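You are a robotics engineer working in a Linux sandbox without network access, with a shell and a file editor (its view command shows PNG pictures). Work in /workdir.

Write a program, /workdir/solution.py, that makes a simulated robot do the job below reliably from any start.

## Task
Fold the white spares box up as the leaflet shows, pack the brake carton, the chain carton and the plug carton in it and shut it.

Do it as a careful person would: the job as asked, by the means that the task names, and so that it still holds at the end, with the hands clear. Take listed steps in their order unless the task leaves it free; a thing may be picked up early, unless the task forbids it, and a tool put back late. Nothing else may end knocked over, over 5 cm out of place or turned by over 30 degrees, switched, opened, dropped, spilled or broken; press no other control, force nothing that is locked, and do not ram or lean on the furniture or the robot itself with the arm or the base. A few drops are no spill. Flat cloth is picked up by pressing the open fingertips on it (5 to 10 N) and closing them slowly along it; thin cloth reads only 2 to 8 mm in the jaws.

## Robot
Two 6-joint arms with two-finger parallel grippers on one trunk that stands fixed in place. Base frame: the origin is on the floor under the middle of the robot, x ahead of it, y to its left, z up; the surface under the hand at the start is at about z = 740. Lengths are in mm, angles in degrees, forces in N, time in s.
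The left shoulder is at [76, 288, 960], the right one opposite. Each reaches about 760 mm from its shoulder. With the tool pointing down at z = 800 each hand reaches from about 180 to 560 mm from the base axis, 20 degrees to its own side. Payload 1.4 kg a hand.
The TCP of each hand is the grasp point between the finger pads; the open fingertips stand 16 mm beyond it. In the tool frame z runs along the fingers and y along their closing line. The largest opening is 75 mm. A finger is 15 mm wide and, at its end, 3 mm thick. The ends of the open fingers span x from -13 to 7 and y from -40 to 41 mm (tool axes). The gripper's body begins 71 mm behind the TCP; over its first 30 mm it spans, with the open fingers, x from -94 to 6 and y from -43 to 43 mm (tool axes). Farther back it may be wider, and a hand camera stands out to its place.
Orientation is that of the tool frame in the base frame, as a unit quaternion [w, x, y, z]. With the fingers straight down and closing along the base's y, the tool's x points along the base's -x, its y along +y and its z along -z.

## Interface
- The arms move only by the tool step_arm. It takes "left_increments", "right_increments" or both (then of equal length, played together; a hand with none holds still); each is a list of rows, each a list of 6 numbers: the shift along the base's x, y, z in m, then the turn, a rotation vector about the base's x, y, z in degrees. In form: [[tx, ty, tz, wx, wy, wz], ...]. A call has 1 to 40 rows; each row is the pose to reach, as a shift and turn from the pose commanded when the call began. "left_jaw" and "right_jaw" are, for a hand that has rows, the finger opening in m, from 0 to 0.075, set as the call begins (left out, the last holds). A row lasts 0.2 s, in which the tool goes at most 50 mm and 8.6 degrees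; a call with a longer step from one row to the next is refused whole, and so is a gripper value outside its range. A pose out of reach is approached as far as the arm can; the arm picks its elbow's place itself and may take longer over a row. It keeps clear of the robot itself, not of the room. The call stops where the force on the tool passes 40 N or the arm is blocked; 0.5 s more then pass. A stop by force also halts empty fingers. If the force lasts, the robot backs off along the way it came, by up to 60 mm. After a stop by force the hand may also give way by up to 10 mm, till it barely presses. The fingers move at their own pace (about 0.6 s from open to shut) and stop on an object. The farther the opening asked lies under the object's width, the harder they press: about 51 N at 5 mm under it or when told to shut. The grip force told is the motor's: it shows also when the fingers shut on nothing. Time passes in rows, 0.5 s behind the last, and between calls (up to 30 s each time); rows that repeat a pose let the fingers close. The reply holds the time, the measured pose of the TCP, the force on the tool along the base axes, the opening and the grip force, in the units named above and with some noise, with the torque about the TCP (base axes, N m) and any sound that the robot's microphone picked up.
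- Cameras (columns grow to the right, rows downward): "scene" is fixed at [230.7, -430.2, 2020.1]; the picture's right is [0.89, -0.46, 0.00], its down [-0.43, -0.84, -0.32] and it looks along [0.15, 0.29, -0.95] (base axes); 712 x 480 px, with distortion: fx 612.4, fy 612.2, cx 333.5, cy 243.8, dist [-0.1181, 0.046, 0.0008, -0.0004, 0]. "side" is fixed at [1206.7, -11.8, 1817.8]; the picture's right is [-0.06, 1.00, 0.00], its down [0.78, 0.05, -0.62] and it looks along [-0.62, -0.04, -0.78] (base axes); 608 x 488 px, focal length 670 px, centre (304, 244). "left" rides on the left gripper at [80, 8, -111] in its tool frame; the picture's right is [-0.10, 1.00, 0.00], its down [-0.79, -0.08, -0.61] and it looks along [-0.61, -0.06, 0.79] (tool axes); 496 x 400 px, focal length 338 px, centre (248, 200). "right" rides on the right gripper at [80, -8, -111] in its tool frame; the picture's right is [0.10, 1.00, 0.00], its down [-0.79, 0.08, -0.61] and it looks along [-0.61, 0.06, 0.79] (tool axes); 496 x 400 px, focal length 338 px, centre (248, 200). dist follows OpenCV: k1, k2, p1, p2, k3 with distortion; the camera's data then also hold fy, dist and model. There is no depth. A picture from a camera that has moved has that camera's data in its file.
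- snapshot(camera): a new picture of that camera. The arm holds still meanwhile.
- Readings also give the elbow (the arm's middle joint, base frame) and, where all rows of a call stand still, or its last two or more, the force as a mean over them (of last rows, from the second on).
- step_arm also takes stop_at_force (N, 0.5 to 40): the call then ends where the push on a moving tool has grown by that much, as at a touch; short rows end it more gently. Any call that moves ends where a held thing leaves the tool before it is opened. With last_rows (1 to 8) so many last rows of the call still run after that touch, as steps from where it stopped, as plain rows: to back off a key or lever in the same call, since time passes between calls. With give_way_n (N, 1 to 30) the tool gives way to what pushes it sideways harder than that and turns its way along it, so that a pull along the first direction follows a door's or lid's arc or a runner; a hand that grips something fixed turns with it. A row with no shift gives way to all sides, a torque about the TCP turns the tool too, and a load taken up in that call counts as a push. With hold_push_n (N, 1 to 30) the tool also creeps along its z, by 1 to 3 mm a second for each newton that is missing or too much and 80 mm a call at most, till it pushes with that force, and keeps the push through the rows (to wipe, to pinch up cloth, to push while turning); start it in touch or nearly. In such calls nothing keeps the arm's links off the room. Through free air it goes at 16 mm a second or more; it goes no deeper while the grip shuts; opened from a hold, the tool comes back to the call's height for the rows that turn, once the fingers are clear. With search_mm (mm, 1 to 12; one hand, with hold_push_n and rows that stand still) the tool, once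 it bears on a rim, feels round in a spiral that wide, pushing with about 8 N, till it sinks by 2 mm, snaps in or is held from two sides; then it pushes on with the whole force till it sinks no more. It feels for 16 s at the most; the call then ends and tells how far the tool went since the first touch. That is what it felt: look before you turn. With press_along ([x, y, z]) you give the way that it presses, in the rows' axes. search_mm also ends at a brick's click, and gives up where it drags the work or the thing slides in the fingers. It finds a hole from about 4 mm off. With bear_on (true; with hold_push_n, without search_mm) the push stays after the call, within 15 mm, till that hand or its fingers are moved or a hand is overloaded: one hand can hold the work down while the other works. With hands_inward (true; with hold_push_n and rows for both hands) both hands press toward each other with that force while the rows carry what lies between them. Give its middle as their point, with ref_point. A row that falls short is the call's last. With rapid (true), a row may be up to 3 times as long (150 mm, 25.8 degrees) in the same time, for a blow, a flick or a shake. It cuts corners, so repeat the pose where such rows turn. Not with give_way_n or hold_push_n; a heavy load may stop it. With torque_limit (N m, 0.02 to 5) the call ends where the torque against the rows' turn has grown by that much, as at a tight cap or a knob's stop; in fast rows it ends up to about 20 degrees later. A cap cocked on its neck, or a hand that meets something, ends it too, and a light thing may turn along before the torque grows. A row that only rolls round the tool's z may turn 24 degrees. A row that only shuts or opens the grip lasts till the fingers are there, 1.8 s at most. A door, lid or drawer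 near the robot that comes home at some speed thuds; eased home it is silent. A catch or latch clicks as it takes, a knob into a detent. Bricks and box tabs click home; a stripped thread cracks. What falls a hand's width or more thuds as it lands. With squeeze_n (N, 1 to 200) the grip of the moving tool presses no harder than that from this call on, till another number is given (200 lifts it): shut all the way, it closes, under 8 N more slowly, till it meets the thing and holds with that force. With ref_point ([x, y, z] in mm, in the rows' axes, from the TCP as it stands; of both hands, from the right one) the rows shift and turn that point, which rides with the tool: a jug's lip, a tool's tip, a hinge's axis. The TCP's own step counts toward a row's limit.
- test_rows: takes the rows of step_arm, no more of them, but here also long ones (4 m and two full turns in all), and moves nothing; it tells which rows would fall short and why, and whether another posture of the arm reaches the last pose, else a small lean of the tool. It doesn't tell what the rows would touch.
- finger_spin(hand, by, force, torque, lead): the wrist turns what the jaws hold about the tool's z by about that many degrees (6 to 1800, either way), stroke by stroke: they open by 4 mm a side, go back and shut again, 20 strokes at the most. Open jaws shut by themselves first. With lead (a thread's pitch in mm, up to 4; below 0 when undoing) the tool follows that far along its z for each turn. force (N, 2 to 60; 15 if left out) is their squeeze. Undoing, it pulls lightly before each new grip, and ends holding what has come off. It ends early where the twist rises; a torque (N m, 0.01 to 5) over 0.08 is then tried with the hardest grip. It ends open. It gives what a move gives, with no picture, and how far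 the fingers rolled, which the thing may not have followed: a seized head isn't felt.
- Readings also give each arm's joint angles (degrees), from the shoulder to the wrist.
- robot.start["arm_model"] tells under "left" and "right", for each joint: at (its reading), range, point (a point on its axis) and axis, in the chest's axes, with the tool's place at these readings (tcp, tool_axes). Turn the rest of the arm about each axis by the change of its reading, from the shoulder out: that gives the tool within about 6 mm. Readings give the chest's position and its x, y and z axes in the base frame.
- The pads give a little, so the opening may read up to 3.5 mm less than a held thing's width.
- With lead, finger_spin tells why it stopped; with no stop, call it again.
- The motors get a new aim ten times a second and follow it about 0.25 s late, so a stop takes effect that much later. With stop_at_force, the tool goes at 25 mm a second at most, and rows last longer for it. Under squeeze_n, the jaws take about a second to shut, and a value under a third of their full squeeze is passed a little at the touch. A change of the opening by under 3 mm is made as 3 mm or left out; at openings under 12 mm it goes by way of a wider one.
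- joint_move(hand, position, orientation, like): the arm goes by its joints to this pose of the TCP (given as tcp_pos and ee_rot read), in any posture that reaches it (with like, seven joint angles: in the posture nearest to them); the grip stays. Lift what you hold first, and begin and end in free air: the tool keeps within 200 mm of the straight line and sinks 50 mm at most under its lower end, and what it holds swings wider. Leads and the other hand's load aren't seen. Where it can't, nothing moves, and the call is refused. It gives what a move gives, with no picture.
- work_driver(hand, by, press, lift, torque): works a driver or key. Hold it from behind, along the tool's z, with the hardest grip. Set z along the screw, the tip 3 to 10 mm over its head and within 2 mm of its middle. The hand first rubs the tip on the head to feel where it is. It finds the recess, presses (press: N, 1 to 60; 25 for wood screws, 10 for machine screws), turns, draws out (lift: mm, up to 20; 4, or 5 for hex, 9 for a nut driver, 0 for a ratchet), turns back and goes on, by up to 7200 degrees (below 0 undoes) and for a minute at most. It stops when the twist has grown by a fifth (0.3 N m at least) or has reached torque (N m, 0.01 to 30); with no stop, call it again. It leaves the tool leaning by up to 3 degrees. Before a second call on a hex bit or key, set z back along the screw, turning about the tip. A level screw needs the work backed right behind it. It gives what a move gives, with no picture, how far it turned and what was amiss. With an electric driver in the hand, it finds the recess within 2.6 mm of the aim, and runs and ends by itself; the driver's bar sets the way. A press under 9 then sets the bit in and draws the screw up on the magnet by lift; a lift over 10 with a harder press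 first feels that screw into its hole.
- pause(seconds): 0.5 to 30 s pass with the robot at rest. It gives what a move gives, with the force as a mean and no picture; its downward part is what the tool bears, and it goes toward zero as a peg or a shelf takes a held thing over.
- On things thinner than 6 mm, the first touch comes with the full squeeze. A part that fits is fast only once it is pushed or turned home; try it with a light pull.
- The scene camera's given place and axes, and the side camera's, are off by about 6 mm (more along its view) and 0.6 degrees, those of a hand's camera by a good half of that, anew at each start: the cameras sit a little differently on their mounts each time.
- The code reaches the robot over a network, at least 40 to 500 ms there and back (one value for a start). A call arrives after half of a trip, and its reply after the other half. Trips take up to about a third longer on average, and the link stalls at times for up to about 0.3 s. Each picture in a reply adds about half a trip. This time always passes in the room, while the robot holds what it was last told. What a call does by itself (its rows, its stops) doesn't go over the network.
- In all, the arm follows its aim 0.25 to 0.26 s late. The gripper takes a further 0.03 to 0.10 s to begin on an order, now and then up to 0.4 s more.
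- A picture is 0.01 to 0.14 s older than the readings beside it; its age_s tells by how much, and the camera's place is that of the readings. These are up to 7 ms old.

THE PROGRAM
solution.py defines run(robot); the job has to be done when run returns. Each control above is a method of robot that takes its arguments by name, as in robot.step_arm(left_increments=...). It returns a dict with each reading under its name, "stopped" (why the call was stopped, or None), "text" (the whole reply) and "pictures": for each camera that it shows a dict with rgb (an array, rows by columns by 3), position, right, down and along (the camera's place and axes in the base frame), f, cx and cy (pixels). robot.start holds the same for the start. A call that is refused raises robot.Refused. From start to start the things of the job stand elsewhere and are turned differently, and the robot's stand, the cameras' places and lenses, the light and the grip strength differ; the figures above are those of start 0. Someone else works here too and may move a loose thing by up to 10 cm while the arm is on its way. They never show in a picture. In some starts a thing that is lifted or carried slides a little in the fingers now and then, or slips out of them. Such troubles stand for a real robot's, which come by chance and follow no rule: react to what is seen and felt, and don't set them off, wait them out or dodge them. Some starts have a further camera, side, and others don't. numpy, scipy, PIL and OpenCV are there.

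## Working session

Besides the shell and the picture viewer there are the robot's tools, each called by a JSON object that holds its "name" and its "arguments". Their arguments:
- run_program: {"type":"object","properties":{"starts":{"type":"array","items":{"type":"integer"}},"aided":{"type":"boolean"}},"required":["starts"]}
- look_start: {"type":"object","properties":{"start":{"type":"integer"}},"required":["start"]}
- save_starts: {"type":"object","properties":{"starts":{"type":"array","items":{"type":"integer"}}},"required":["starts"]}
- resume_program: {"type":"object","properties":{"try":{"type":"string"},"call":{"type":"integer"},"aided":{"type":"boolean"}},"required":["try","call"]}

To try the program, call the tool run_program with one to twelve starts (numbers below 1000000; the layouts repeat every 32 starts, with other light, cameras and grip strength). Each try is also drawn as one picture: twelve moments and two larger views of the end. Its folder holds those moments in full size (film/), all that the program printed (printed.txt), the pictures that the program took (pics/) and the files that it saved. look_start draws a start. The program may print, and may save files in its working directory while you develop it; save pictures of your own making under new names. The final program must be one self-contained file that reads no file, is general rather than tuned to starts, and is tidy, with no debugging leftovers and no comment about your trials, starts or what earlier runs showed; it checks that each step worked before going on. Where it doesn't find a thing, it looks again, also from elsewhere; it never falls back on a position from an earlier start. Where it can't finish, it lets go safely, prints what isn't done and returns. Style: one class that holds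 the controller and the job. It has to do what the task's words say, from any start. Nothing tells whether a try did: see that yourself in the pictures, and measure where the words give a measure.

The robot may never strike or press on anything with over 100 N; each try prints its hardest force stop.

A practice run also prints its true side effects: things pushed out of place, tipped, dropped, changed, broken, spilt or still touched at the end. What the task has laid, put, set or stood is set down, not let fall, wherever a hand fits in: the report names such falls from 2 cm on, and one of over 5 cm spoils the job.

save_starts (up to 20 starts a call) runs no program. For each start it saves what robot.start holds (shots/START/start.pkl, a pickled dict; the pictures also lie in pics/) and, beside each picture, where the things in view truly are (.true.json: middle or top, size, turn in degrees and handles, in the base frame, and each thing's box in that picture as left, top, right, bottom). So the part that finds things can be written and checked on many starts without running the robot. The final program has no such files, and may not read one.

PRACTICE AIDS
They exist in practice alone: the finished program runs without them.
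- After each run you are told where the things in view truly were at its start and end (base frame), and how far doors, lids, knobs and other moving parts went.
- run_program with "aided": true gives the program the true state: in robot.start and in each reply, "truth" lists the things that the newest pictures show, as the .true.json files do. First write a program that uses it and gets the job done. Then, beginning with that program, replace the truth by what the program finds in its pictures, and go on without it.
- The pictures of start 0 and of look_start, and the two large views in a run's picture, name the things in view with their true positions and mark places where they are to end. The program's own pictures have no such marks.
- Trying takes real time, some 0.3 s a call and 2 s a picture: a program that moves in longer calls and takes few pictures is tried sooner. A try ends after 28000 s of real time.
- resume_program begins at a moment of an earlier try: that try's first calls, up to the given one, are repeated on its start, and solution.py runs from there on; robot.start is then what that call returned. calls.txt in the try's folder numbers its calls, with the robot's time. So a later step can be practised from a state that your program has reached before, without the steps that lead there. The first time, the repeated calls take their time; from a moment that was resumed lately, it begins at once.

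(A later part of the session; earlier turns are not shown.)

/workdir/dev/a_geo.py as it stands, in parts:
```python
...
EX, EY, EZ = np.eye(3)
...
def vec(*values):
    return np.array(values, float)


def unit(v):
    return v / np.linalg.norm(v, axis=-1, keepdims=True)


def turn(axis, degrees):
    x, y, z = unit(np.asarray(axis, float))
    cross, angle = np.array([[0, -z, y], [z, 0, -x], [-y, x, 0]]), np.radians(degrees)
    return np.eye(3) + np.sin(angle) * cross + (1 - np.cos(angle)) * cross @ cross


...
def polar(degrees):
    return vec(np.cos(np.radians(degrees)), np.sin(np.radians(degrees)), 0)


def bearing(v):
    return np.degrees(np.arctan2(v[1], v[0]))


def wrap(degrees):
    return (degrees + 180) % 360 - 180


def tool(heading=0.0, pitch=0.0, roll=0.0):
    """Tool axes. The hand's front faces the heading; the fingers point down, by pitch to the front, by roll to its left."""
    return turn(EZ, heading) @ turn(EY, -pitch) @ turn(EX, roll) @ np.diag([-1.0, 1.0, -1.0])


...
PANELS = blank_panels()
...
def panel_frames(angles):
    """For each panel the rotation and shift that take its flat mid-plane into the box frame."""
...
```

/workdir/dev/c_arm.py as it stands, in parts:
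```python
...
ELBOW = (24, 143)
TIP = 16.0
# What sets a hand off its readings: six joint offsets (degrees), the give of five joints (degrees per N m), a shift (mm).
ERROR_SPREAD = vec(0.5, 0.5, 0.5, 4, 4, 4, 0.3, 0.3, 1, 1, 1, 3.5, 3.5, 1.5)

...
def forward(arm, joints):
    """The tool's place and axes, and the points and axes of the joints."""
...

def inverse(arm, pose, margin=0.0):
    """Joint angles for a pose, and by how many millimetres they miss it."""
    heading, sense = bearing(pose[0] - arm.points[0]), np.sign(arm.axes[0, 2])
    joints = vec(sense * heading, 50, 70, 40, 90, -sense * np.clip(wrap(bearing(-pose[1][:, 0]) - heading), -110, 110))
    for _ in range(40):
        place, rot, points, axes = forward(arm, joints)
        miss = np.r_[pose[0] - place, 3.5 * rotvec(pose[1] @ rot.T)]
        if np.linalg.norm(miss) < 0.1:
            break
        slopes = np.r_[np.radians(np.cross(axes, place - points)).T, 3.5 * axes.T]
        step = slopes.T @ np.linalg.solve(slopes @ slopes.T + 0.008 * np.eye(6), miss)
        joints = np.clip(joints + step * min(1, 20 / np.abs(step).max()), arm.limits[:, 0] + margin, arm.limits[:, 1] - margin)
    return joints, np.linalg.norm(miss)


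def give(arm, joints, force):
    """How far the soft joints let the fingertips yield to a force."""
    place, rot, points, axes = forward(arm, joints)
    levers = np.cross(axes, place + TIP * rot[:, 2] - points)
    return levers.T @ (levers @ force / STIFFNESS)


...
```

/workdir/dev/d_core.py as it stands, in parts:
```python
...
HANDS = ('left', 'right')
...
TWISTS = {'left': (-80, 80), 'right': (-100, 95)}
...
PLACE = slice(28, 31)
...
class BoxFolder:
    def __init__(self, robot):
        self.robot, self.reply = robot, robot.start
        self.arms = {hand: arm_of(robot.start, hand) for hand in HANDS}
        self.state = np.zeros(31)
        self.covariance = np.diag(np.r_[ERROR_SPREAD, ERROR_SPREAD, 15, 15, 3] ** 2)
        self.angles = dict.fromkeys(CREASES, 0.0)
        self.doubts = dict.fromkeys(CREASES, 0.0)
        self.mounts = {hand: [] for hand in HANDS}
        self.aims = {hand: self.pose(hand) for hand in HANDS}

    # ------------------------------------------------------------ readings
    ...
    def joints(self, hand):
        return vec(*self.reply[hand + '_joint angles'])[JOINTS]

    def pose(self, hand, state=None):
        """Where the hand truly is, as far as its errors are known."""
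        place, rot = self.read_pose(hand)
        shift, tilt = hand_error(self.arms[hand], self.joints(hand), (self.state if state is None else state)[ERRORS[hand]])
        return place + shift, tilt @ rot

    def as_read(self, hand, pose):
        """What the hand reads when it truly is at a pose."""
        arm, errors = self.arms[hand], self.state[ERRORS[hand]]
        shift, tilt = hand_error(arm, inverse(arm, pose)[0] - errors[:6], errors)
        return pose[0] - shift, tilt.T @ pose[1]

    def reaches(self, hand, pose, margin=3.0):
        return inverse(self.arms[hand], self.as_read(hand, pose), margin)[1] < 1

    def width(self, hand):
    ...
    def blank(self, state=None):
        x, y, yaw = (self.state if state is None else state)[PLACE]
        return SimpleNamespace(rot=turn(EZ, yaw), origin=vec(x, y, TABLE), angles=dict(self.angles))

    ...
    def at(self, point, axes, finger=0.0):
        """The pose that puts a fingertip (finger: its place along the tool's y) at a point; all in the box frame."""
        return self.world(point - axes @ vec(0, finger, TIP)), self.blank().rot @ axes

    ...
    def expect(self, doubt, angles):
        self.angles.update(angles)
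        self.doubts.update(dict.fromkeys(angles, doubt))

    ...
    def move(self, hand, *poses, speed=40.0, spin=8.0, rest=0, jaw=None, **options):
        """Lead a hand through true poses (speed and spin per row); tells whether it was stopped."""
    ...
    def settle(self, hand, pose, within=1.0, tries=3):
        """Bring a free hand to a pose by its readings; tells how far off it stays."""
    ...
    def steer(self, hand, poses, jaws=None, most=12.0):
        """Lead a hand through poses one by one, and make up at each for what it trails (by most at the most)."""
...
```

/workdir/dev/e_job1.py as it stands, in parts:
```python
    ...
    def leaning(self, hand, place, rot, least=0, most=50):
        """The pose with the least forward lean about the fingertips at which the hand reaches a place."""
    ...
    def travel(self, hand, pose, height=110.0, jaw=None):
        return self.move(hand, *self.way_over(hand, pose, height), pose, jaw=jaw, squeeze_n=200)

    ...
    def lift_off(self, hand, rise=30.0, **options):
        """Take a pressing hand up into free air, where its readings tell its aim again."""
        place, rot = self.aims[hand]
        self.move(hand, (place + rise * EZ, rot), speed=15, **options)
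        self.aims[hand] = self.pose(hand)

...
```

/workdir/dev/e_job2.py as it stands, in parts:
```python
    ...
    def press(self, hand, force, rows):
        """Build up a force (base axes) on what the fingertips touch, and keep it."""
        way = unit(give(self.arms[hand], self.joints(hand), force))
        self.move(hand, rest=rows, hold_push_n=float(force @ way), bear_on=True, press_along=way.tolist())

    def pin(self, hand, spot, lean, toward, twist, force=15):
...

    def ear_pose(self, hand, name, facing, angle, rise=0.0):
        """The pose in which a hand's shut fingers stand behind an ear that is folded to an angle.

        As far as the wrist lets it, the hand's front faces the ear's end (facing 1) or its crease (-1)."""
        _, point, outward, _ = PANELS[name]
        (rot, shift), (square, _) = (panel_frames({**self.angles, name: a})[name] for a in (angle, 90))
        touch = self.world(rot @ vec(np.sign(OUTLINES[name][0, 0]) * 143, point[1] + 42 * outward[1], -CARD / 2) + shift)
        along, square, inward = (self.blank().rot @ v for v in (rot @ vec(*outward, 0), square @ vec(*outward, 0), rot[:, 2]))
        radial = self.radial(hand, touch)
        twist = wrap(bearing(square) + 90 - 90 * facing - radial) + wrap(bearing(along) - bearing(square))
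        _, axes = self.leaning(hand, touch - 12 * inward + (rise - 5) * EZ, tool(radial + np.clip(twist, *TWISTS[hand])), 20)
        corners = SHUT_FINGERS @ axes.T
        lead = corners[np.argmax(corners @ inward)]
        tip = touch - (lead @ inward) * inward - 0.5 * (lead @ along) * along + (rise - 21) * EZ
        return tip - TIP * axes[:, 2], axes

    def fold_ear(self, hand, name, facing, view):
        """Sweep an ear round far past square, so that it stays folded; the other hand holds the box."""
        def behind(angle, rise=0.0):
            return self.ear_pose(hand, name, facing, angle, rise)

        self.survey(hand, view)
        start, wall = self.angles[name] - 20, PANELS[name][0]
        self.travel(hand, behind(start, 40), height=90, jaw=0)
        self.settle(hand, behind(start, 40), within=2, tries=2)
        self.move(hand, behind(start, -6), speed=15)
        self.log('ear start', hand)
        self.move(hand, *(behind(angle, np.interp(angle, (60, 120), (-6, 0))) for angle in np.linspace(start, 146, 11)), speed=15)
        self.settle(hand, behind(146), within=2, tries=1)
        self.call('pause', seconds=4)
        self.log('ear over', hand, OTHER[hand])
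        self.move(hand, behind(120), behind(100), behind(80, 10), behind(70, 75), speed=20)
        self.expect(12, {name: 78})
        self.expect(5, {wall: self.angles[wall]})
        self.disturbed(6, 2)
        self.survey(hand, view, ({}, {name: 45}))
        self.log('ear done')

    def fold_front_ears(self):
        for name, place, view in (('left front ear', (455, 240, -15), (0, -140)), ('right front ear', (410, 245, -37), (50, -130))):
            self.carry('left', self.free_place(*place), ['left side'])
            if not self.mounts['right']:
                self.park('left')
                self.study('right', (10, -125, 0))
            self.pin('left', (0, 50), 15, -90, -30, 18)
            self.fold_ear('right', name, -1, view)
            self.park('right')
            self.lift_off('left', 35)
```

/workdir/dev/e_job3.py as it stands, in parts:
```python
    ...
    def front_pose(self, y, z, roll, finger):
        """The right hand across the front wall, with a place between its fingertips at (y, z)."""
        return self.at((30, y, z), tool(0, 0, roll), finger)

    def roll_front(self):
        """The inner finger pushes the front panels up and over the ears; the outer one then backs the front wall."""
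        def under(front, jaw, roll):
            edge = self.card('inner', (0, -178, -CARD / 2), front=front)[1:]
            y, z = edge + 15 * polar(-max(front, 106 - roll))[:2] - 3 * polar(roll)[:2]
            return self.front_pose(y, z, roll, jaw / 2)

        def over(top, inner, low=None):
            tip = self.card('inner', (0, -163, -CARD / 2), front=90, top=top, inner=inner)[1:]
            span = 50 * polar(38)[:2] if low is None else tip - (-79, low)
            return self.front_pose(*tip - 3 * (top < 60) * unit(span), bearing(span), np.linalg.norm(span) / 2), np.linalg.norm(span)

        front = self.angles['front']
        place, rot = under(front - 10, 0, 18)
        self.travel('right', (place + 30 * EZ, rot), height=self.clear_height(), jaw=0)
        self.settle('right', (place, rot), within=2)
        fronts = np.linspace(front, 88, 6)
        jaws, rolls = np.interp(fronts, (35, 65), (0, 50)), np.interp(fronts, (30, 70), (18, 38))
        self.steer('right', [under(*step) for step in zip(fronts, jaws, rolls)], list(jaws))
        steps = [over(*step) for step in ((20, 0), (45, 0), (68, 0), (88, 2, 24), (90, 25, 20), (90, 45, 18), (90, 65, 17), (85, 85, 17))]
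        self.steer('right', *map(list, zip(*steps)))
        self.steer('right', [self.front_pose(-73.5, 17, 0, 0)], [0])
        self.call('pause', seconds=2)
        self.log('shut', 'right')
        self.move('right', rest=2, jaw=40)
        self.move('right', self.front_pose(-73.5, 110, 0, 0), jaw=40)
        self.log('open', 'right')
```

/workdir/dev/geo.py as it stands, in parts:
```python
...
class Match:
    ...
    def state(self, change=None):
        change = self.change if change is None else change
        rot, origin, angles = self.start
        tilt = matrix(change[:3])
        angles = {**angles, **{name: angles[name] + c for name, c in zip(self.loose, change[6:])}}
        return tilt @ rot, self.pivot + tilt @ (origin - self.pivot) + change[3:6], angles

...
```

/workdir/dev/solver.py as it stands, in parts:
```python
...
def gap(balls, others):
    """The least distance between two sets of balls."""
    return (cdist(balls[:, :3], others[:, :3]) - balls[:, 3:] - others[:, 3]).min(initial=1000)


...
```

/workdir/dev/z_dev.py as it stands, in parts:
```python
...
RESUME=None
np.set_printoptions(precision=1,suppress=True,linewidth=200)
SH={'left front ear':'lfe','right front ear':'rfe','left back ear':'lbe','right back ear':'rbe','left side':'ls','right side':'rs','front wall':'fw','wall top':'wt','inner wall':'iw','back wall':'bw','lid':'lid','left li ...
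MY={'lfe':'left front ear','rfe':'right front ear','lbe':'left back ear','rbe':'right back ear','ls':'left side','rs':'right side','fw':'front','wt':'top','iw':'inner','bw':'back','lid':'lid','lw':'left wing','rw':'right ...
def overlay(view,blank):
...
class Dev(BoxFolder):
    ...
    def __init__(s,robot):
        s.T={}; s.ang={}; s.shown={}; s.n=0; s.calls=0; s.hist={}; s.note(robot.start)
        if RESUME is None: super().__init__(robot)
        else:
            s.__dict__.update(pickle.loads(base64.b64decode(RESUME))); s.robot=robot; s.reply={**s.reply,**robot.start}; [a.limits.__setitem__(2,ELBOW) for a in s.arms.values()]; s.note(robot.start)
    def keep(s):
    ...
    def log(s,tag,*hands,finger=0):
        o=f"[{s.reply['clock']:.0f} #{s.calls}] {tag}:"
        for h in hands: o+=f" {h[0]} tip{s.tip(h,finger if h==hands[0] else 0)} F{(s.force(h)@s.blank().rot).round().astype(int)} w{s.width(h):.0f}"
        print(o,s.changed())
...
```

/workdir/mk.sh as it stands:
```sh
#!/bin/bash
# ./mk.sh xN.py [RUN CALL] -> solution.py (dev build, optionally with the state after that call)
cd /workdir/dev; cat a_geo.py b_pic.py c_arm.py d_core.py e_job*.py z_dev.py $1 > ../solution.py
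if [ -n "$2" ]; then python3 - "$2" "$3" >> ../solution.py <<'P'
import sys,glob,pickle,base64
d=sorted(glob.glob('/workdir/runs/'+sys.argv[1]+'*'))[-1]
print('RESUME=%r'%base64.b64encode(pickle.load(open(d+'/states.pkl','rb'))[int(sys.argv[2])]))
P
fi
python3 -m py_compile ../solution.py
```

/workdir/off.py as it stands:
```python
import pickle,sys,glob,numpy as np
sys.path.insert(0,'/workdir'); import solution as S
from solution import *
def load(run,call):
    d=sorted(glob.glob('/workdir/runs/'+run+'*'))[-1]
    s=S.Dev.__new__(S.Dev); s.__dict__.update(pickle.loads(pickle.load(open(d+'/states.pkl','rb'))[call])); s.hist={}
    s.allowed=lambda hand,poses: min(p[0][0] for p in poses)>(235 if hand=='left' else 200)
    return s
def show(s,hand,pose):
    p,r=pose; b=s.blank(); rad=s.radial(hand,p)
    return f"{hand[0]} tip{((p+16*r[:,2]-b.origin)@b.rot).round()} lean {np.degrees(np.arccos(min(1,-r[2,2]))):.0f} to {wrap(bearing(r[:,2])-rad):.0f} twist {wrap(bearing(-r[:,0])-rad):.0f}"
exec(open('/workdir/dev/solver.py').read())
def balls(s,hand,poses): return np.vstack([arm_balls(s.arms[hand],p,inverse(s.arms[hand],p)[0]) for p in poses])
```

```bash
cd /workdir
cat dev/solver.py; cat dev/b_pic.py
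```

```text
from scipy.spatial.distance import cdist
# Balls that enclose a shut hand: middle in tool axes, radius.
HAND_BALLS = np.array([(0, 0, 10, 7), (-5, 0, -5, 14), (-15, 0, -22, 22), (-27, 0, -42, 33), (-42, 0, -64, 48), (-45, 0, -100, 58),
                       (80, 0, -111, 32), (30, 0, -130, 30), (-45, 0, -160, 50)], float)


def hand_balls(pose):
    return np.c_[pose[0] + HAND_BALLS[:, :3] @ pose[1].T, HAND_BALLS[:, 3]]


def arm_balls(arm, pose, joints):
    points = forward(arm, joints)[2]
    links = np.vstack([np.linspace(points[2], points[3], 5), points[4:]])
    return np.vstack([hand_balls(pose), np.c_[links, np.full(len(links), 48)]])


def gap(balls, others):
    """The least distance between two sets of balls."""
    return (cdist(balls[:, :3], others[:, :3]) - balls[:, 3:] - others[:, 3]).min(initial=1000)


def best_pin(self, hand, spots, others):
    """The cost and the pose at which a hand best pins the card at one of the spots, clear of the other arm's balls."""
    arm, blank, card = self.arms[hand], self.blank(), card_points(self.angles)
    card = card[card[:, 2] > 8]
    card = np.c_[blank.origin + card @ blank.rot.T, np.zeros(len(card))]
    choices = []
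    for spot in spots:
        tip = blank.origin + blank.rot @ vec(*spot, CARD)
        radial = self.radial(hand, tip)
        for lean, toward in [(0, 0)] + [(lean, toward) for lean in (15, 28, 38) for toward in range(0, 360, 45)]:
            for twist in (-90, -45, 0, 45, 90):
                rot = turn(polar(radial + toward - 90), lean) @ tool(radial + twist)
                pose = tip - TIP * rot[:, 2], rot
                own = 0.4 * lean + 0.03 * abs(twist) + 4 * max(0.0, 10 - gap(hand_balls(pose), card))
                choices.append((own + 2 * max(0.0, 50 - gap(hand_balls(pose), others)), own, pose))
    best = np.inf, None
    for least, own, pose in sorted(choices, key=lambda choice: choice[0])[:400]:
        if least >= best[0]:
            break
        joints, miss = inverse(arm, pose, 9)
        cost = own + 2 * max(0.0, 50 - gap(arm_balls(arm, pose, joints), others))
        if miss < 1 and cost < best[0] and self.allowed(hand, [(pose[0] - 15 * EZ, pose[1])]):
            best = cost, pose
    return best

# ---------------------------------------------------------------- pictures

def view_of(picture):
    axes = np.array([picture['right'], picture['down'], picture['along']], float).T
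    rgb = np.asarray(picture['rgb'], np.float32)
    dist = picture.get('dist')
    return SimpleNamespace(rgb=rgb, eye=vec(*picture['position']), axes=Rotation.from_matrix(axes).as_matrix(),
                           focal=vec(picture['f'], picture.get('fy', picture['f'])), centre=vec(picture['cx'], picture['cy']),
                           dist=np.zeros(5) if dist is None else vec(*dist), blind=np.zeros(rgb.shape[:2], np.uint8))


def project(view, points):
    local = (points - view.eye) @ view.axes
    depth = np.maximum(local[..., 2], 1.0)
    x, y = local[..., 0] / depth, local[..., 1] / depth
    k1, k2, p1, p2, k3 = view.dist
    r2 = np.minimum(x * x + y * y, 1.5)
    gain = 1 + r2 * (k1 + r2 * (k2 + r2 * k3))
    x, y = x * gain + 2 * p1 * x * y + p2 * (r2 + 2 * x * x), y * gain + p1 * (r2 + 2 * y * y) + 2 * p2 * x * y
    return np.stack([x, y], -1) * view.focal + view.centre


def sees(view, pixels, border=4):
    height, width = view.blind.shape
    u, v = np.round(pixels).astype(int).T
    inside = (u >= border) & (u < width - border) & (v >= border) & (v < height - border)
    return inside & (view.blind[np.clip(v, 0, height - 1), np.clip(u, 0, width - 1)] == 0)


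def hide(view, points, margin):
    """Leave out the part of the picture that a convex body covers."""
    hull = cv2.convexHull(np.round(np.clip(project(view, points), -3000, 3000)).astype(np.int32))
    cv2.fillPoly(view.blind, [hull], 1)
    cv2.polylines(view.blind, [hull], True, 1, 2 * margin)


def balanced(view):
    """The picture scaled so that the white card is about 1 in each colour."""
    smooth = cv2.GaussianBlur(view.rgb, (0, 0), 1.5).reshape(-1, 3)
    blue = smooth[:, 2]
    return view.rgb / np.median(smooth[blue >= 0.9 * np.percentile(blue, 98)], 0)


def sample(image, pixels):
    return ndimage.map_coordinates(image, pixels.T[::-1], order=1, mode='nearest')


def card_edges(view):
    """Pixels where white card borders on brown (the table or a cut edge), and the directions out of the card."""
    colour = cv2.GaussianBlur(balanced(view), (0, 0), 0.8)
    level = np.sqrt(colour[..., 2])
    gx, gy = (cv2.Sobel(level, cv2.CV_32F, *order, scale=1 / 8) for order in ((1, 0), (0, 1)))
    strength = np.hypot(gx, gy)
    v, u = np.nonzero((strength > 0.018) & (view.blind == 0))
    place, here = np.stack([u, v], 1).astype(float), strength[v, u]
    out = -np.stack([gx[v, u], gy[v, u]], 1) / here[:, None]
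    before, after = sample(strength, place - out), sample(strength, place + out)
    brown = (colour[..., 0] - colour[..., 2]) / (colour[..., 0] + colour[..., 2] + 0.04)
    inner = sample(brown, place - 3.5 * out)
    outer = np.maximum(sample(brown, place + 1.5 * out), sample(brown, place + 3 * out))
    keep = (here >= before) & (here > after) & (inner < 0.16) & (outer > inner + 0.06)
    keep &= sample(colour[..., 2], place - 3 * out) > 0.3
    shift = 0.5 * (before - after) / np.minimum(before - 2 * here + after, -1e-6)
    return (place + np.clip(shift, -0.5, 0.5)[:, None] * out)[keep], out[keep].astype(float)


def rims(blank, chosen, face):
    """Rim points on the upper (1) or lower (-1) face of the card, in the box frame, with their outward and face directions."""
    rots, shifts = (np.array(part)[RIM_PANEL[chosen]] for part in zip(*panel_frames(blank.angles).values()))
    normal = face[:, None] * rots[:, :, 2]
    points = np.einsum('nij,nj->ni', rots, RIM_POINT[chosen]) + shifts + CARD / 2 * normal
    return points, np.einsum('nij,nj->ni', rots, RIM_OUT[chosen]), normal


def blank_pixels(view, blank, points):
    return project(view, blank.origin + points @ blank.rot.T)


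def visible_rims(view, blank):
    """The rim points where white should border on brown, their faces, their pixels and the way to the brown in the picture."""
    chosen, face = np.tile(np.arange(len(RIM_POINT)), 2), np.repeat([1, -1], len(RIM_POINT))
    points, out, normal = rims(blank, chosen, face)
    frames, eye = panel_frames(blank.angles), (view.eye - blank.origin) @ blank.rot
    pixels, rays = blank_pixels(view, blank, points), points - eye
    distance = np.linalg.norm(rays, axis=1)
    faced = -(rays * normal).sum(1) > 0.15 * distance
    cut_shows = RIM_CUT[chosen] & (-(rays * out).sum(1) * CARD * view.focal[0] > 2.2 * distance ** 2)
    keep = np.flatnonzero(sees(view, pixels) & (faced | cut_shows))
    clear = card_depth(frames, eye, rays[keep]).min(0) > 1 - 2.5 / distance[keep]
    past = rays + np.where(faced[:, None], 4 * out - CARD * normal, 2 * normal)
    on_card = np.isfinite(card_depth(frames, eye, past[keep]).min(0)) & ~RIM_SLOT[chosen[keep]]
    keep = keep[clear & np.where(faced[keep], cut_shows[keep] | ~on_card, on_card)]
    brownward = np.where(faced[:, None], out, -normal)[keep]
    along = blank_pixels(view, blank, (points + np.cross(normal, out))[keep]) - pixels[keep]
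    across = unit(np.stack([along[:, 1], -along[:, 0]], 1) + 1e-9)
    across *= np.sign((across * (blank_pixels(view, blank, points[keep] + brownward) - pixels[keep])).sum(1))[:, None]
    return chosen[keep], face[keep], pixels[keep], across


def fit_blank(view, blank, pivot, spread, loose, guesses=({},)):
    """Fit the blank's rims to the edges in a view; None where too little of it shows.

    spread is the doubt of its pose (three turns about the pivot, three shifts), loose that of single creases;
    a guess names creases that start from another angle."""
    edges, normals = card_edges(view)
    spread = vec(*spread, *loose.values())

    def changed(change):
        tilt = matrix(change[:3])
        angles = {**blank.angles, **{name: blank.angles[name] + c for name, c in zip(loose, change[6:])}}
        return SimpleNamespace(rot=tilt @ blank.rot, origin=pivot + tilt @ (blank.origin - pivot) + change[3:6], angles=angles)

    def refine(guess, widest):
        change = guess
        for scale in [scale for scale in (40, 28, 20, 14, 10, 7, 5, 3.5, 2.5, 1.8, 1.3, 1.3) if scale <= widest]:
            chosen, face, pixels, across = visible_rims(view, changed(change))
            if len(chosen) < 12:
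                return None
            weight = 2.0 * max(scale, 2.0)
            distance, index = cKDTree(np.hstack([edges, weight * normals])).query(np.hstack([pixels, weight * across]))
            miss = ((edges[index] - pixels) * across).sum(1)
            trust = np.clip(1 - (distance / (2.5 * scale)) ** 2, 0, None) ** 2 / (2 * scale) ** 2
            nudged = [changed(c) for c in change + 0.01 * np.eye(len(change))]
            slopes = np.stack([((blank_pixels(view, b, rims(b, chosen, face)[0]) - pixels) * across).sum(1) / 0.01
                               for b in nudged], 1)
            covariance = np.linalg.inv(slopes.T @ (slopes * trust[:, None]) + np.diag(spread ** -2))
            change = change + covariance @ (slopes.T @ (trust * miss) - (change - guess) / spread ** 2)
        hit = distance < 2.5
        support = {name: int(hit[RIM_PANEL[chosen] == i].sum()) for i, name in enumerate(PANELS)}
        return SimpleNamespace(blank=changed(change), covariance=covariance, found=hit.sum(), share=hit.mean(), support=support,
                               score=hit.sum() - 0.4 * (~hit).sum())

    if len(edges) < 20:
        return None
    best = None
    for widest in (10, 20, 40):
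        for guess in guesses:
            fit = refine(vec(*np.zeros(6), *(guess.get(name, blank.angles[name]) - blank.angles[name] for name in loose)), widest)
            if fit and (best is None or fit.score > best.score):
                best = fit
        if best and best.share > 0.8:
            break
    return best


def finger_body(width, sign):
    """Corners of one finger in tool axes."""
    half = width / 2
    corners = [(6, half, 16), (-6, half, 16), (6, half + 3, 16), (-6, half + 3, 16), (6, half + 12, -15),
               (6, half, -70), (6, half + 30, -62), (-88, half, -62), (-88, half + 30, -62)]
    return np.array(corners) * vec(1, sign, 1)


PALM = np.array([(x, y, z) for x in (9, -94) for y in (-80, 80) for z in (-66, -85)], float)


def fingertip_pixel(view, expected):
    """The end of the dark finger that reaches up into the picture near the expected pixel, or None."""
    u, v = np.round(expected).astype(int)
    window = cv2.GaussianBlur(view.rgb[v - 35:v + 45, u - 45:u + 45].max(2), (0, 0), 0.7)
    finger, ground = np.percentile(window[-12:], 10), np.percentile(window[:20], 30)
    if ground < 1.6 * finger:
        return None
    _, labels = cv2.connectedComponents((window < finger + 0.35 * (ground - finger)).astype(np.uint8))
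    counts = np.bincount(labels[-1], minlength=2)
    counts[0] = 0
    rows, columns = np.nonzero(labels == counts.argmax())
    end = rows <= rows.min() + 2
    if not counts.any() or rows.min() < 5 or np.ptp(columns[end]) > 12 or (rows <= rows.min() + 12).sum() > 260:
        return None
    return vec(u - 45 + columns[end].mean(), v - 35 + rows.min() - 0.5)


def mount_offset(view, position, rot, width):
    """How far the hand's camera sits from its given place (tool axes), judged by the open fingertips; None if unseen."""
    tips = position + np.array([(6, sign * (width / 2 + 1.9), 16) for sign in (-1, 1)]) @ rot.T
    seen = [fingertip_pixel(view, pixel) for pixel in project(view, tips)]
    if any(pixel is None for pixel in seen):
        return None
    offset = np.zeros(3)
    for _ in range(4):
        now = project(view, tips - rot @ offset)
        slopes = np.stack([(project(view, tips - rot @ (offset + step)) - now).ravel() for step in np.eye(3)], 1)
        offset += np.linalg.lstsq(slopes, (seen - now).ravel(), rcond=None)[0]
    return offset if np.abs(seen - now).max() < 2 and np.linalg.norm(offset) < 20 else None


WRIST = np.array([(x, y, z) for x in (105, -94) for y in (-55, 55) for z in (-85, -260)], float)
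```

```bash
cd /workdir && python3 - <<'P'
p='dev/e_job3.py'; s=open(p).read()
i=s.index("        steps = [over(*step)")
s=s[:i]+'''        steps = [over(*step) for step in ((20, 0), (45, 0), (68, 0), (88, 2, 24), (90, 25, 20), (90, 45, 18))]
        steps += [(self.front_pose(-80, z, 1, -jaw / 2), jaw) for z, jaw in ((16, 32), (10, 34), (7, 30))]
        self.steer('right', *map(list, zip(*steps)))
        self.move('right', rest=2, jaw=0)
        self.log('shut', 'right')
        for squeeze in (20, 10, 7, 4):
            self.move('right', rest=3, jaw=0, squeeze_n=squeeze)
        self.move('right', rest=2, jaw=24, squeeze_n=200)
        self.aims['right'] = self.pose('right')
        self.move('right', self.front_pose(-73.5, 100, 10, 0))
        self.log('open', 'right')
        self.expect(4, {'front': 90, 'top': 80, 'inner': 100, 'left front ear': 90, 'right front ear': 90})

    def seat_front(self):
        """Press on the rolled wall with both fingertips till its tabs click home."""
        def top(z):
            return self.leaning('right', *self.at(vec(0, -70.5, z), tool(90)), 10)

        self.travel('right', top(70), height=80, jaw=70)
        self.settle('right', top(70))
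        self.steer('right', [top(z) for z in (62, 57, 53, 49)], most=6)
        self.press('right', -16 * EZ, 8)
        self.lift_off('right', 40)
'''
open(p,'w').write(s)
p='dev/e_job2.py'; s=open(p).read()
s=s.replace("""        way = unit(give(self.arms[hand], self.joints(hand), force))
        self.move(hand, rest=rows, hold_push_n=float(force @ way), bear_on=True, press_along=way.tolist())
""","""        self.strain[hand] = give(self.arms[hand], self.joints(hand), force)
        way = unit(self.strain[hand])
        self.move(hand, rest=rows, hold_push_n=float(force @ way), bear_on=True, press_along=way.tolist())
""")
s=s.replace("def ear_pose(self, hand, name, facing, angle, rise=0.0):","def ear_pose(self, hand, name, facing, angle, rise=0.0):")
open(p,'w').write(s)
p='dev/e_job1.py'; s=open(p).read()
s=s.replace("""        self.move(hand, (place + rise * EZ, rot), speed=15, **options)
""","""        place = place - self.strain.pop(hand, 0)
        self.move(hand, (place, rot), (place + rise * EZ, rot), speed=15, **options)
""")
open(p,'w').write(s)
p='dev/d_core.py'; s=open(p).read()
s=s.replace("""        self.mounts = {hand: [] for hand in HANDS}
""","""        self.mounts = {hand: [] for hand in HANDS}
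        self.strain = {}
""")
open(p,'w').write(s)
p='dev/z_dev.py'; s=open(p).read()
s=s.replace("s.__dict__.update(pickle.loads(base64.b64decode(RESUME)));","s.strain={}; s.__dict__.update(pickle.loads(base64.b64decode(RESUME)));")
open(p,'w').write(s)
P
cat > dev/e_job4.py <<'E'

    # ------------------------------------------------------------ the back

    def front_grip(self, x, rise=0.0):
        return self.at(vec(x, -73.3, 20 + rise), tool(0))

    def on_panel(self, name, point, axes, finger=0.0, **angles):
        """The pose that puts a fingertip at a point of a panel; the point and the tool's axes are those of the flat blank."""
        rot, shift = panel_frames({**self.angles, **angles})[name]
        return self.at(rot @ vec(*point) + shift, rot @ axes, finger)

    def wing_grip(self, name, angle, back, out=0.0):
        """The pose of the left hand when it pinches the corner of a wing."""
        sign = PANELS[name][2][0]
        axes = turn(EX, -90) @ tool(0, 35 if sign < 0 else 0)
        return self.on_panel(name, vec(sign * 123, 229, 0) - out * axes[:, 2], axes, **{name: angle, 'back': back})

    def wing_hem(self, name, x, height, jaw, back, out=0.0):
        """The pose of the left hand astride the lid, its inner fingertip x from the middle and at a height over the lid."""
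        sign = PANELS[name][2][0]
        axes = turn(EX, -90) @ tool(0, 30 if sign < 0 else 0)
        return self.on_panel('lid', vec(sign * x, 229, height - jaw / 2) - out * axes[:, 2], axes, back=back)

    def flap_grip(self, angle, back, out=0.0):
        return self.on_panel('flap', (0, 286 + out, 0), turn(EX, -90) @ tool(0), flap=angle, back=back)
E
cat > dev/x2.py <<'E'
def job(s): pass
E
./mk.sh x2.py; cat > /tmp/t.py <<'E'
from off import *
s=load('069',282); L='left'; R='right'
def jm(h,p):
    j,m=inverse(s.arms[h],p,3); lim=s.arms[h].limits; k=np.minimum(j-lim[:,0],lim[:,1]-j)
    return f"{'OK' if m<1 else 'no%d'%m}(J{k.argmin()+1}:{k.min():.0f})"
def rep(tag,poses,hold):
    hb=balls(s,R,[hold]); print('  ',tag,' '.join(f"{jm(L,p)}g{gap(balls(s,L,[p]),hb):.0f}" for p in poses),'minx %.0f'%min(p[0][0] for p in poses))
for place in ((365,170,-25),(370,165,-10),(350,165,25),(365,160,20)):
    s.state[PLACE]=place; print(place,[ (x,jm(R,s.front_grip(x))) for x in (-40,0,40)]); hold=s.front_grip(0)
    s.angles['back']=0
    for n,f in (('left back ear',1),('right back ear',-1)): rep(n,[s.ear_pose(L,n,f,a) for a in (-38,20,90,120,146)],hold)
    s.angles['back']=53
    for n in ('left wing','right wing'):
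        rep(n,[s.wing_grip(n,0,53,40)]+[s.wing_grip(n,a,b) for a,b in ((0,53),(40,62),(80,68),(125,70))],hold)
        rep('hem',[s.wing_hem(n,122,22,36,53,40),s.wing_hem(n,122,22,36,53),s.wing_hem(n,55,15,15,53)],hold)
    rep('flap',[s.flap_grip(0,53,40),s.flap_grip(0,53),s.flap_grip(50,45),s.flap_grip(105,35)],hold)
print(s.arms[L].limits.T)
E
python3 /tmp/t.py 2>&1 || PYTHONPATH=. python3 /tmp/t.py
```

```text
(365, 170, -25) [(-40, 'OK(J4:29)'), (0, 'OK(J4:27)'), (40, 'OK(J4:23)')]
   left back ear no340(J3:3)g33 no340(J2:3)g89 no360(J4:3)g41 no447(J4:3)g15 no531(J4:3)g4 minx 282
   right back ear OK(J6:44)g-5 OK(J3:37)g-3 OK(J3:33)g8 OK(J3:31)g11 OK(J3:30)g-16 minx 443
   left wing OK(J4:15)g234 OK(J4:27)g211 OK(J3:12)g164 OK(J3:18)g77 OK(J4:12)g6 minx 307
   hem OK(J4:12)g231 OK(J4:23)g207 OK(J4:29)g180 minx 311
   right wing no274(J3:3)g132 no237(J3:3)g122 no130(J3:3)g90 no14(J4:3)g52 no112(J6:3)g45 minx 480
   hem no271(J3:3)g131 no233(J3:3)g120 no128(J3:3)g142 minx 488
   flap no206(J3:3)g188 no159(J3:3)g182 OK(J4:20)g139 OK(J3:37)g27 minx 453
(370, 165, -10) [(-40, 'OK(J4:28)'), (0, 'OK(J3:21)'), (40, 'no67(J3:3)')]
   left back ear no344(J3:3)g109 no500(J3:3)g77 no390(J4:3)g67 no351(J2:3)g41 no473(J4:3)g28 minx 250
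   right back ear OK(J3:42)g-2 OK(J3:32)g10 OK(J3:29)g26 OK(J3:27)g30 OK(J3:26)g-10 minx 437
   left wing OK(J3:15)g234 OK(J3:8)g211 no28(J3:3)g164 OK(J3:13)g77 no6(J6:3)g15 minx 251
   hem OK(J3:18)g231 OK(J3:12)g207 OK(J3:19)g188 minx 256
   right wing no180(J3:3)g176 no134(J3:3)g164 no60(J4:3)g108 OK(J4:11)g53 no66(J6:3)g50 minx 463
   hem no176(J3:3)g175 no131(J3:3)g163 no18(J4:3)g156 minx 454
   flap no168(J3:3)g223 no58(J4:3)g197 OK(J4:23)g144 OK(J5:38)g31 minx 406
(350, 165, 25) [(-40, 'OK(J3:20)'), (0, 'no149(J3:3)'), (40, 'no256(J3:3)')]
   left back ear no320(J2:3)g162 no322(J2:3)g177 no483(J4:3)g103 no426(J3:3)g87 no391(J3:3)g62 minx 177
   right back ear OK(J3:16)g32 OK(J3:10)g48 no548(J2:3)g87 no530(J2:3)g90 no477(J2:3)g59 minx 357
   left wing no85(J2:3)g234 no166(J2:3)g211 no102(J3:3)g164 no74(J6:3)g76 no148(J6:3)g31 minx 127
   hem no156(J3:3)g231 no174(J2:3)g207 no181(J3:3)g195 minx 132
   right wing OK(J4:23)g216 OK(J4:33)g192 OK(J4:33)g145 OK(J4:34)g89 OK(J6:18)g81 minx 371
   hem OK(J4:23)g213 OK(J4:33)g189 OK(J3:25)g174 minx 327
   flap OK(J4:12)g250 OK(J3:21)g221 OK(J3:21)g175 OK(J4:16)g41 minx 250
(365, 160, 20) [(-40, 'OK(J3:20)'), (0, 'no145(J3:3)'), (40, 'no251(J3:3)')]
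   left back ear no331(J2:3)g165 no338(J3:3)g178 no440(J4:3)g115 no395(J4:3)g82 no398(J4:3)g57 minx 197
   right back ear OK(J3:23)g30 OK(J3:17)g46 OK(J3:14)g59 OK(J3:12)g53 OK(J3:13)g11 minx 390
   left wing no120(J3:3)g234 no163(J3:3)g211 no108(J3:3)g164 no39(J6:3)g77 no128(J6:3)g31 minx 152
   hem no99(J3:3)g231 no159(J3:3)g207 no168(J3:3)g195 minx 158
   right wing OK(J4:18)g216 OK(J4:28)g192 OK(J4:29)g145 OK(J4:31)g89 OK(J6:14)g81 minx 398
   hem OK(J4:19)g213 OK(J4:28)g189 OK(J3:34)g174 minx 358
   flap OK(J4:11)g250 OK(J4:22)g221 OK(J4:28)g175 OK(J4:17)g44 minx 284
[[-148.  -88.   24.  -88.    2. -118.]
 [ 173.  118.  143.   88.  178.  118.]]
```

```bash
cd /workdir && cat > /tmp/t.py <<'E'
from off import *
np.set_printoptions(precision=2,suppress=True)
s=load('069',282)
for h in HANDS:
    a=s.arms[h]; p,r,pts,ax=forward(a,vec(0,0,90,0,90,0)); print(h,a.home,p,r.round(3).tolist()); print(np.c_[pts,ax])
E
PYTHONPATH=. python3 /tmp/t.py
```

```text
Traceback (most recent call last):
  File "/tmp/t.py", line 1, in <module>
    from off import *
  File "/workdir/off.py", line 2, in <module>
    sys.path.insert(0,'/workdir'); import solution as S
                                   ^^^^^^^^^^^^^^^^^^^^
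  File "/workdir/solution.py", line 3, in <module>
    import cv2
ModuleNotFoundError: No module named 'cv2'
```

```bash
cd /workdir && python3 /tmp/t.py
```

```text
left [27.92 10.29 94.33 75.63 90.42 27.63] [ 565.36  299.84 1240.07] [[0.0, 0.0, 1.0], [-0.0, 1.0, -0.0], [-1.0, -0.0, 0.0]]
[[  60.    299.9   919.2     0.      0.     -1.  ]
 [  80.04  299.88  960.1     0.      1.      0.  ]
 [  79.98  299.84 1224.14    0.      1.     -0.  ]
 [ 325.03  299.85 1284.13    0.      1.      0.  ]
 [ 399.06  299.88 1323.59   -0.      0.      1.  ]
 [ 434.33  299.89 1284.11   -1.      0.     -0.  ]]
right [32.3  18.05 89.43 72.06 89.55 32.2 ] [ 565.31 -300.16 1240.02] [[-0.0, 0.0, 1.0], [0.0, 1.0, -0.0], [-1.0, 0.0, -0.0]]
[[  60.   -300.1   919.2     0.      0.      1.  ]
 [  80.   -300.09  960.1     0.      1.      0.  ]
 [  79.97 -300.07 1224.08    0.      1.      0.  ]
 [ 325.01 -300.09 1284.05    0.      1.     -0.  ]
 [ 398.93 -300.12 1323.55   -0.      0.     -1.  ]
 [ 434.31 -300.1  1284.06    1.     -0.     -0.  ]]
```

```bash
cd /workdir && python3 - <<'P'
p='dev/c_arm.py'; s=open(p).read()
i=s.index("def inverse("); j=s.index("def give(")
s=s[:i]+'''def inverse(arm, pose):
    """Joint angles for a pose, and how many degrees they keep from their limits."""
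    wrist = pose[0] + pose[1] @ WRIST_POINT - arm.points[0]
    heading, sense = bearing(wrist), np.sign(arm.axes[0, 2])
    wrist, rot = wrist @ turn(EZ, heading), turn(EZ, -heading) @ pose[1]
    dip = bearing((rot[0, 2], -rot[2, 2]))
    out, up = wrist[::2] - SHOULDER - WRIST_LINK * polar(-dip)[:2]
    upper, fore = UPPER_ARM, np.linalg.norm(FOREARM)
    bend = np.degrees(np.arccos(np.clip((out ** 2 + up ** 2 - upper ** 2 - fore ** 2) / (2 * upper * fore), -1, 1)))
    shoulder = bearing((up, out)) - bearing(upper * EX + fore * polar(bend))
    elbow = bend + bearing(FOREARM)
    sideways = np.degrees(np.arcsin(np.clip(rot[1, 2], -1, 1)))
    front = -rot[:, 0] @ turn(EY, dip) @ turn(EZ, sideways)
    joints = vec(sense * heading, shoulder, elbow, wrap(dip + 90 - shoulder - elbow), 90 - sense * sideways, -sense * bearing(front[:0:-1]))
    return np.clip(joints, *arm.limits.T), min((joints - arm.limits[:, 0]).min(), (arm.limits[:, 1] - joints).min())


'''+s[j:]
s=s.replace("TIP = 16.0\n","TIP = 16.0\nSHOULDER, UPPER_ARM, FOREARM, WRIST_LINK, WRIST_POINT = vec(20, 40.9), 264.0, vec(245, 60), 74.0, vec(-44, 0, -166.3)\n")
open(p,'w').write(s)
p='dev/d_core.py'; s=open(p).read()
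s=s.replace("""    def reaches(self, hand, pose, margin=3.0):
        return inverse(self.arms[hand], self.as_read(hand, pose), margin)[1] < 1
""","""    def leeway(self, hand, pose):
        return inverse(self.arms[hand], self.as_read(hand, pose))[1]

    def reaches(self, hand, pose, margin=3.0):
        return self.leeway(hand, pose) > margin
""")
open(p,'w').write(s)
P
./mk.sh x2.py; cat > /tmp/t.py <<'E'
from off import *
np.set_printoptions(precision=2,suppress=True)
s=load('069',282); rng=np.random.default_rng(0)
for h in HANDS:
    a=s.arms[h]; e=[]
    for _ in range(200):
        j=rng.uniform((-60,0,25,-80,10,-118),(60,80,140,80,170,118)); p=forward(a,j)[:2]
        if np.hypot(*(p[0]+p[1]@WRIST_POINT-a.points[0])[:2])>120 and abs(bearing(p[0]+p[1]@WRIST_POINT-a.points[0]))<80: e.append(np.abs(inverse(a,p)[0]-j))
    print(h,len(e),np.max(e,0),np.median(e,0))
import glob
print({tuple(np.round(pickle.load(open(f,'rb'))['chest position'])) for f in glob.glob('shots/*/start.pkl')})
print(np.max([np.abs(np.array(pickle.load(open(f,'rb'))['chest axes'])-np.eye(3)).max() for f in glob.glob('shots/*/start.pkl')]))
E
python3 /tmp/t.py
```

```text
left 199 [0.01 0.18 0.37 0.18 0.02 0.01] [0.   0.02 0.01 0.01 0.01 0.  ]
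right 200 [0.03 0.06 0.13 0.12 0.04 0.08] [0.01 0.01 0.02 0.01 0.   0.01]
{(np.float64(-0.0), np.float64(0.0), np.float64(960.0))}
0.0002
```

```bash
cd /workdir && sed -i 's/joints, miss = inverse(arm, pose, 9)/joints, miss = inverse(arm, pose); miss = 9 - miss/' dev/solver.py && cat > /tmp/t.py <<'E'
from off import *
import itertools
s=load('069',282); L='left'; R='right'; s.state[:28]=0
s.reaches=lambda h,p,m=3: inverse(s.arms[h],p)[1]>m
def mg(h,p): return inverse(s.arms[h],p)[1]
def hold(x,pitch): return s.at(vec(x,-73.3,20),tool(0,pitch))
def steps():
    yield 'lbe',0,lambda:[s.ear_pose(L,'left back ear',1,a) for a in (-38,20,90,120,146)]
    yield 'rbe',0,lambda:[s.ear_pose(L,'right back ear',-1,a) for a in (-38,20,90,120,146)]
    for n in ('left wing','right wing'):
        yield n,53,lambda:[s.wing_grip(n,0,53,40)]+[s.wing_grip(n,a,b) for a,b in ((0,53),(40,56),(80,58),(125,58))]
        yield 'hem',53,lambda:[s.wing_hem(n,122,22,36,53,40),s.wing_hem(n,122,22,36,53),s.wing_hem(n,55,15,15,53)]
    yield 'flap',53,lambda:[s.flap_grip(0,53,40),s.flap_grip(0,53),s.flap_grip(50,45),s.flap_grip(105,35)]
corners=np.array([(98,-78,0),(-98,-78,0)],float)
for tag,back,f in steps():
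    s.angles['back']=back; res=[]
    for x,yaw in itertools.product(range(280,470,20),range(-45,46,10)):
      for extra in (0,25):
        y=62+extra-(corners@turn(EZ,yaw).T)[:,1].min()
        s.state[PLACE]=x,y,yaw; P=f(); m=min(mg(L,p) for p in P); near=min(p[0][0] for p in P)
        if m<0 or near<270: continue
        B=balls(s,L,P)
        for hx,pitch in ((-50,0),(0,0),(50,0),(-50,20),(0,20),(50,20)):
            h=hold(hx,pitch); mh=mg(R,h)
            if mh<3: continue
            g=gap(B,balls(s,R,[h])); res.append((min(m,mh,g/2+5),x,round(y),yaw,hx,pitch,round(m),round(mh),round(g)))
    res.sort(reverse=True); print(tag,len(res)); [print('    %.0f'%r[0],r[1:]) for r in res[:5]]
E
python3 /tmp/t.py
```

```text
lbe 0
rbe 364
    11 (440, 186, 45, -50, 20, 18, 19, 12)
    8 (380, 163, 15, 50, 20, 18, 15, 6)
    6 (360, 148, 5, 50, 20, 18, 39, 2)
    6 (380, 148, 5, 50, 20, 23, 31, 2)
    6 (400, 148, 5, 50, 20, 29, 22, 2)
left wing 126
    12 (340, 174, -25, 50, 20, 12, 35, 39)
    12 (340, 174, -25, 50, 0, 12, 27, 76)
    12 (340, 174, -25, 0, 20, 12, 32, 37)
    12 (340, 174, -25, 0, 0, 12, 30, 47)
    12 (340, 174, -25, -50, 20, 12, 26, 34)
hem 120
    27 (460, 163, -15, -50, 20, 28, 27, 158)
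    27 (440, 163, -15, -50, 20, 27, 34, 158)
    26 (420, 163, -15, 0, 20, 26, 31, 164)
    26 (420, 163, -15, -50, 20, 26, 37, 157)
    23 (400, 163, -15, 50, 20, 23, 26, 181)
right wing 64
    18 (460, 182, 35, -50, 20, 18, 19, 137)
    18 (440, 186, 45, -50, 20, 18, 19, 143)
    17 (440, 182, 35, -50, 20, 17, 29, 136)
    16 (420, 182, 35, -50, 20, 16, 37, 135)
    15 (400, 182, 35, -50, 20, 15, 44, 134)
hem 196
    28 (440, 182, 35, -50, 20, 28, 29, 195)
    28 (420, 182, 35, -50, 20, 28, 37, 195)
    25 (380, 207, 35, -50, 20, 25, 40, 195)
    25 (400, 207, 35, -50, 20, 25, 34, 195)
    24 (420, 207, 35, -50, 20, 24, 26, 195)
flap 94
    13 (380, 174, 25, 0, 20, 13, 33, 38)
    13 (380, 174, 25, -50, 20, 13, 55, 66)
    12 (400, 174, 25, 0, 20, 12, 25, 39)
    12 (400, 174, 25, -50, 20, 12, 50, 67)
    12 (420, 199, 25, -50, 20, 12, 34, 67)
```

```bash
cd /workdir && python3 - <<'P'
p='dev/e_job2.py'; s=open(p).read()
s=s.replace("def ear_pose(self, hand, name, facing, angle, rise=0.0):","def ear_pose(self, hand, name, style, angle, rise=0.0):")
s=s.replace("""        _, point, outward, _ = PANELS[name]
        (rot, shift), (square, _)""","""        (_, point, outward, _), (facing, twists, lean, roll) = PANELS[name], style
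        (rot, shift), (square, _)""")
s=s.replace("""        _, axes = self.leaning(hand, touch - 12 * inward + (rise - 5) * EZ, tool(radial + np.clip(twist, *TWISTS[hand])), 20)
""","""        axes = turn(polar(radial), roll) @ tool(radial + np.clip(twist, *twists))
        _, axes = self.leaning(hand, touch - 12 * inward + (rise - 5) * EZ, axes, lean)
""")
s=s.replace("def fold_ear(self, hand, name, facing, view):","def fold_ear(self, hand, name, style, view):").replace("self.ear_pose(hand, name, facing, angle, rise)","self.ear_pose(hand, name, style, angle, rise)")
s=s.replace("self.fold_ear('right', name, -1, view)","self.fold_ear('right', name, (-1, (-100, 95), 20, 0), view)")
open(p,'w').write(s)
P
./mk.sh x2.py; cat > /tmp/t.py <<'E'
from off import *
import itertools
s=load('069',282); L='left'; R='right'; s.state[:28]=0
def mg(h,p): return inverse(s.arms[h],p)[1]
def hold(x,pitch): return s.at(vec(x,-73.3,12),tool(0,pitch))
for place in ((385,174,-25),(430,174,-25),(410,170,0),(410,185,30)):
  s.state[PLACE]=place; h=hold(-50,20); H=balls(s,R,[h]); print(place,'hold %.0f'%mg(R,h))
  for n,f in (('left back ear',1),('right back ear',-1)):
    for tw,lean,roll in (((-80,80),0,-20),((-45,80),0,-20),((-80,80),15,-20),((-60,45),15,-25)):
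        P=[s.ear_pose(L,n,(f,tw,lean,roll),a) for a in (-38,20,90,120,146)]
        print('  ',n[0],tw,lean,roll,' '.join(f"{mg(L,p):.0f}/g{gap(balls(s,L,[p]),H):.0f}" for p in P),'x%.0f'%min(p[0][0] for p in P),inverse(s.arms[L],P[0])[0].round())
E
python3 /tmp/t.py
```

```text
(385, 174, -25) hold 30
   l (-80, 80) 0 -20 -25/g36 29/g57 34/g62 28/g20 19/g-14 x301 [-41.  31. 143. -51.  45.  48.]
   l (-45, 80) 0 -20 -25/g36 29/g57 34/g62 28/g20 24/g4 x301 [-41.  31. 143. -51.  45.  48.]
   l (-80, 80) 15 -20 -25/g36 12/g66 17/g45 -24/g21 -28/g20 x301 [-41.  31. 143. -51.  45.  48.]
   l (-60, 45) 15 -25 -23/g66 14/g77 17/g53 12/g13 -26/g24 x302 [-36.  24. 143. -42.  44.  16.]
   r (-80, 80) 0 -20 22/g45 31/g73 32/g76 33/g33 32/g28 x460 [  9.  65.  49.  66.  70. -81.]
   r (-45, 80) 0 -20 28/g51 25/g69 32/g76 33/g33 32/g28 x460 [  8.  64.  52.  60.  70. -47.]
   r (-80, 80) 15 -20 37/g64 36/g76 47/g80 46/g31 46/g2 x457 [  9.  49.  82.  35.  69. -81.]
   r (-60, 45) 15 -25 49/g71 53/g90 48/g89 48/g40 49/g13 x457 [  6.  53.  75.  39.  64. -64.]
(430, 174, -25) hold 22
   l (-80, 80) 0 -20 21/g28 42/g59 43/g62 40/g19 31/g-14 x351 [-21.  30. 122.  33.  71.  63.]
   l (-45, 80) 0 -20 21/g28 42/g59 43/g62 41/g20 36/g5 x351 [-21.  30. 122.  33.  71.  63.]
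   l (-80, 80) 15 -20 -18/g38 23/g69 28/g45 22/g5 14/g-20 x346 [-33.  32. 143. -50.  49.  56.]
   l (-60, 45) 15 -25 11/g69 26/g80 29/g53 23/g13 17/g-8 x341 [-23.  26. 132.  17.  62.  24.]
   r (-80, 80) 0 -20 25/g42 18/g53 20/g59 22/g32 21/g26 x505 [  8.  65.  49.  56.  70. -81.]
   r (-45, 80) 0 -20 28/g47 13/g56 20/g59 22/g32 21/g26 x505 [  7.  64.  52.  50.  69. -47.]
   r (-80, 80) 15 -20 37/g47 36/g67 50/g72 51/g31 51/g1 x502 [  8.  59.  62.  44.  69. -81.]
   r (-60, 45) 15 -25 28/g54 46/g76 49/g81 49/g40 49/g11 x502 [  5.  65.  52.  50.  64. -64.]
(410, 170, 0) hold 47
   l (-80, 80) 0 -20 -32/g105 16/g70 31/g73 31/g32 26/g-2 x268 [-33.  34. 143. -57.  43.  45.]
   l (-45, 80) 0 -20 -32/g105 16/g70 31/g73 31/g32 26/g-2 x268 [-33.  34. 143. -57.  43.  45.]
   l (-80, 80) 15 -20 -32/g105 -24/g105 14/g69 15/g27 -25/g37 x268 [-33.  34. 143. -57.  43.  45.]
   l (-60, 45) 15 -25 -29/g139 -20/g145 16/g79 15/g38 11/g8 x266 [-29.  23. 143. -43.  40.  11.]
   r (-80, 80) 0 -20 26/g111 33/g120 34/g95 34/g39 34/g30 x463 [  2.  61.  57.  62.  70. -81.]
   r (-45, 80) 0 -20 16/g104 30/g129 34/g95 34/g39 34/g30 x463 [ -0.  70.  40.  71.  70. -48.]
   r (-80, 80) 15 -20 37/g110 45/g103 44/g105 45/g45 45/g15 x459 [  1.  46.  87.  33.  69. -81.]
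   r (-60, 45) 15 -25 51/g126 48/g116 46/g115 47/g55 48/g35 x460 [ -1.  50.  80.  37.  64. -64.]
(410, 185, 30) hold 42
   l (-80, 80) 0 -20 -34/g140 -31/g150 23/g74 27/g29 30/g-11 x234 [-14.  37. 143. -63.  42.  45.]
   l (-45, 80) 0 -20 -34/g140 -31/g150 23/g74 27/g29 30/g-11 x234 [-14.  37. 143. -63.  42.  45.]
   l (-80, 80) 15 -20 -34/g140 -31/g150 -22/g109 11/g42 13/g7 x234 [-14.  37. 143. -63.  42.  45.]
   l (-60, 45) 15 -25 -31/g129 -28/g142 -19/g111 13/g47 15/g12 x231 [-12.  24. 143. -44.  39.  10.]
   r (-80, 80) 0 -20 36/g131 42/g131 43/g107 43/g55 44/g27 x417 [ -7.  45.  88.  48.  70. -82.]
   r (-45, 80) 0 -20 35/g155 42/g131 43/g107 43/g55 44/g27 x417 [ -9.  50.  78.  53.  70. -49.]
   r (-80, 80) 15 -20 34/g121 29/g125 29/g118 30/g63 30/g34 x413 [ -8.  34. 109.  23.  69. -82.]
   r (-60, 45) 15 -25 40/g141 30/g132 31/g128 32/g93 35/g83 x413 [-11.  37. 103.  27.  64. -66.]
```

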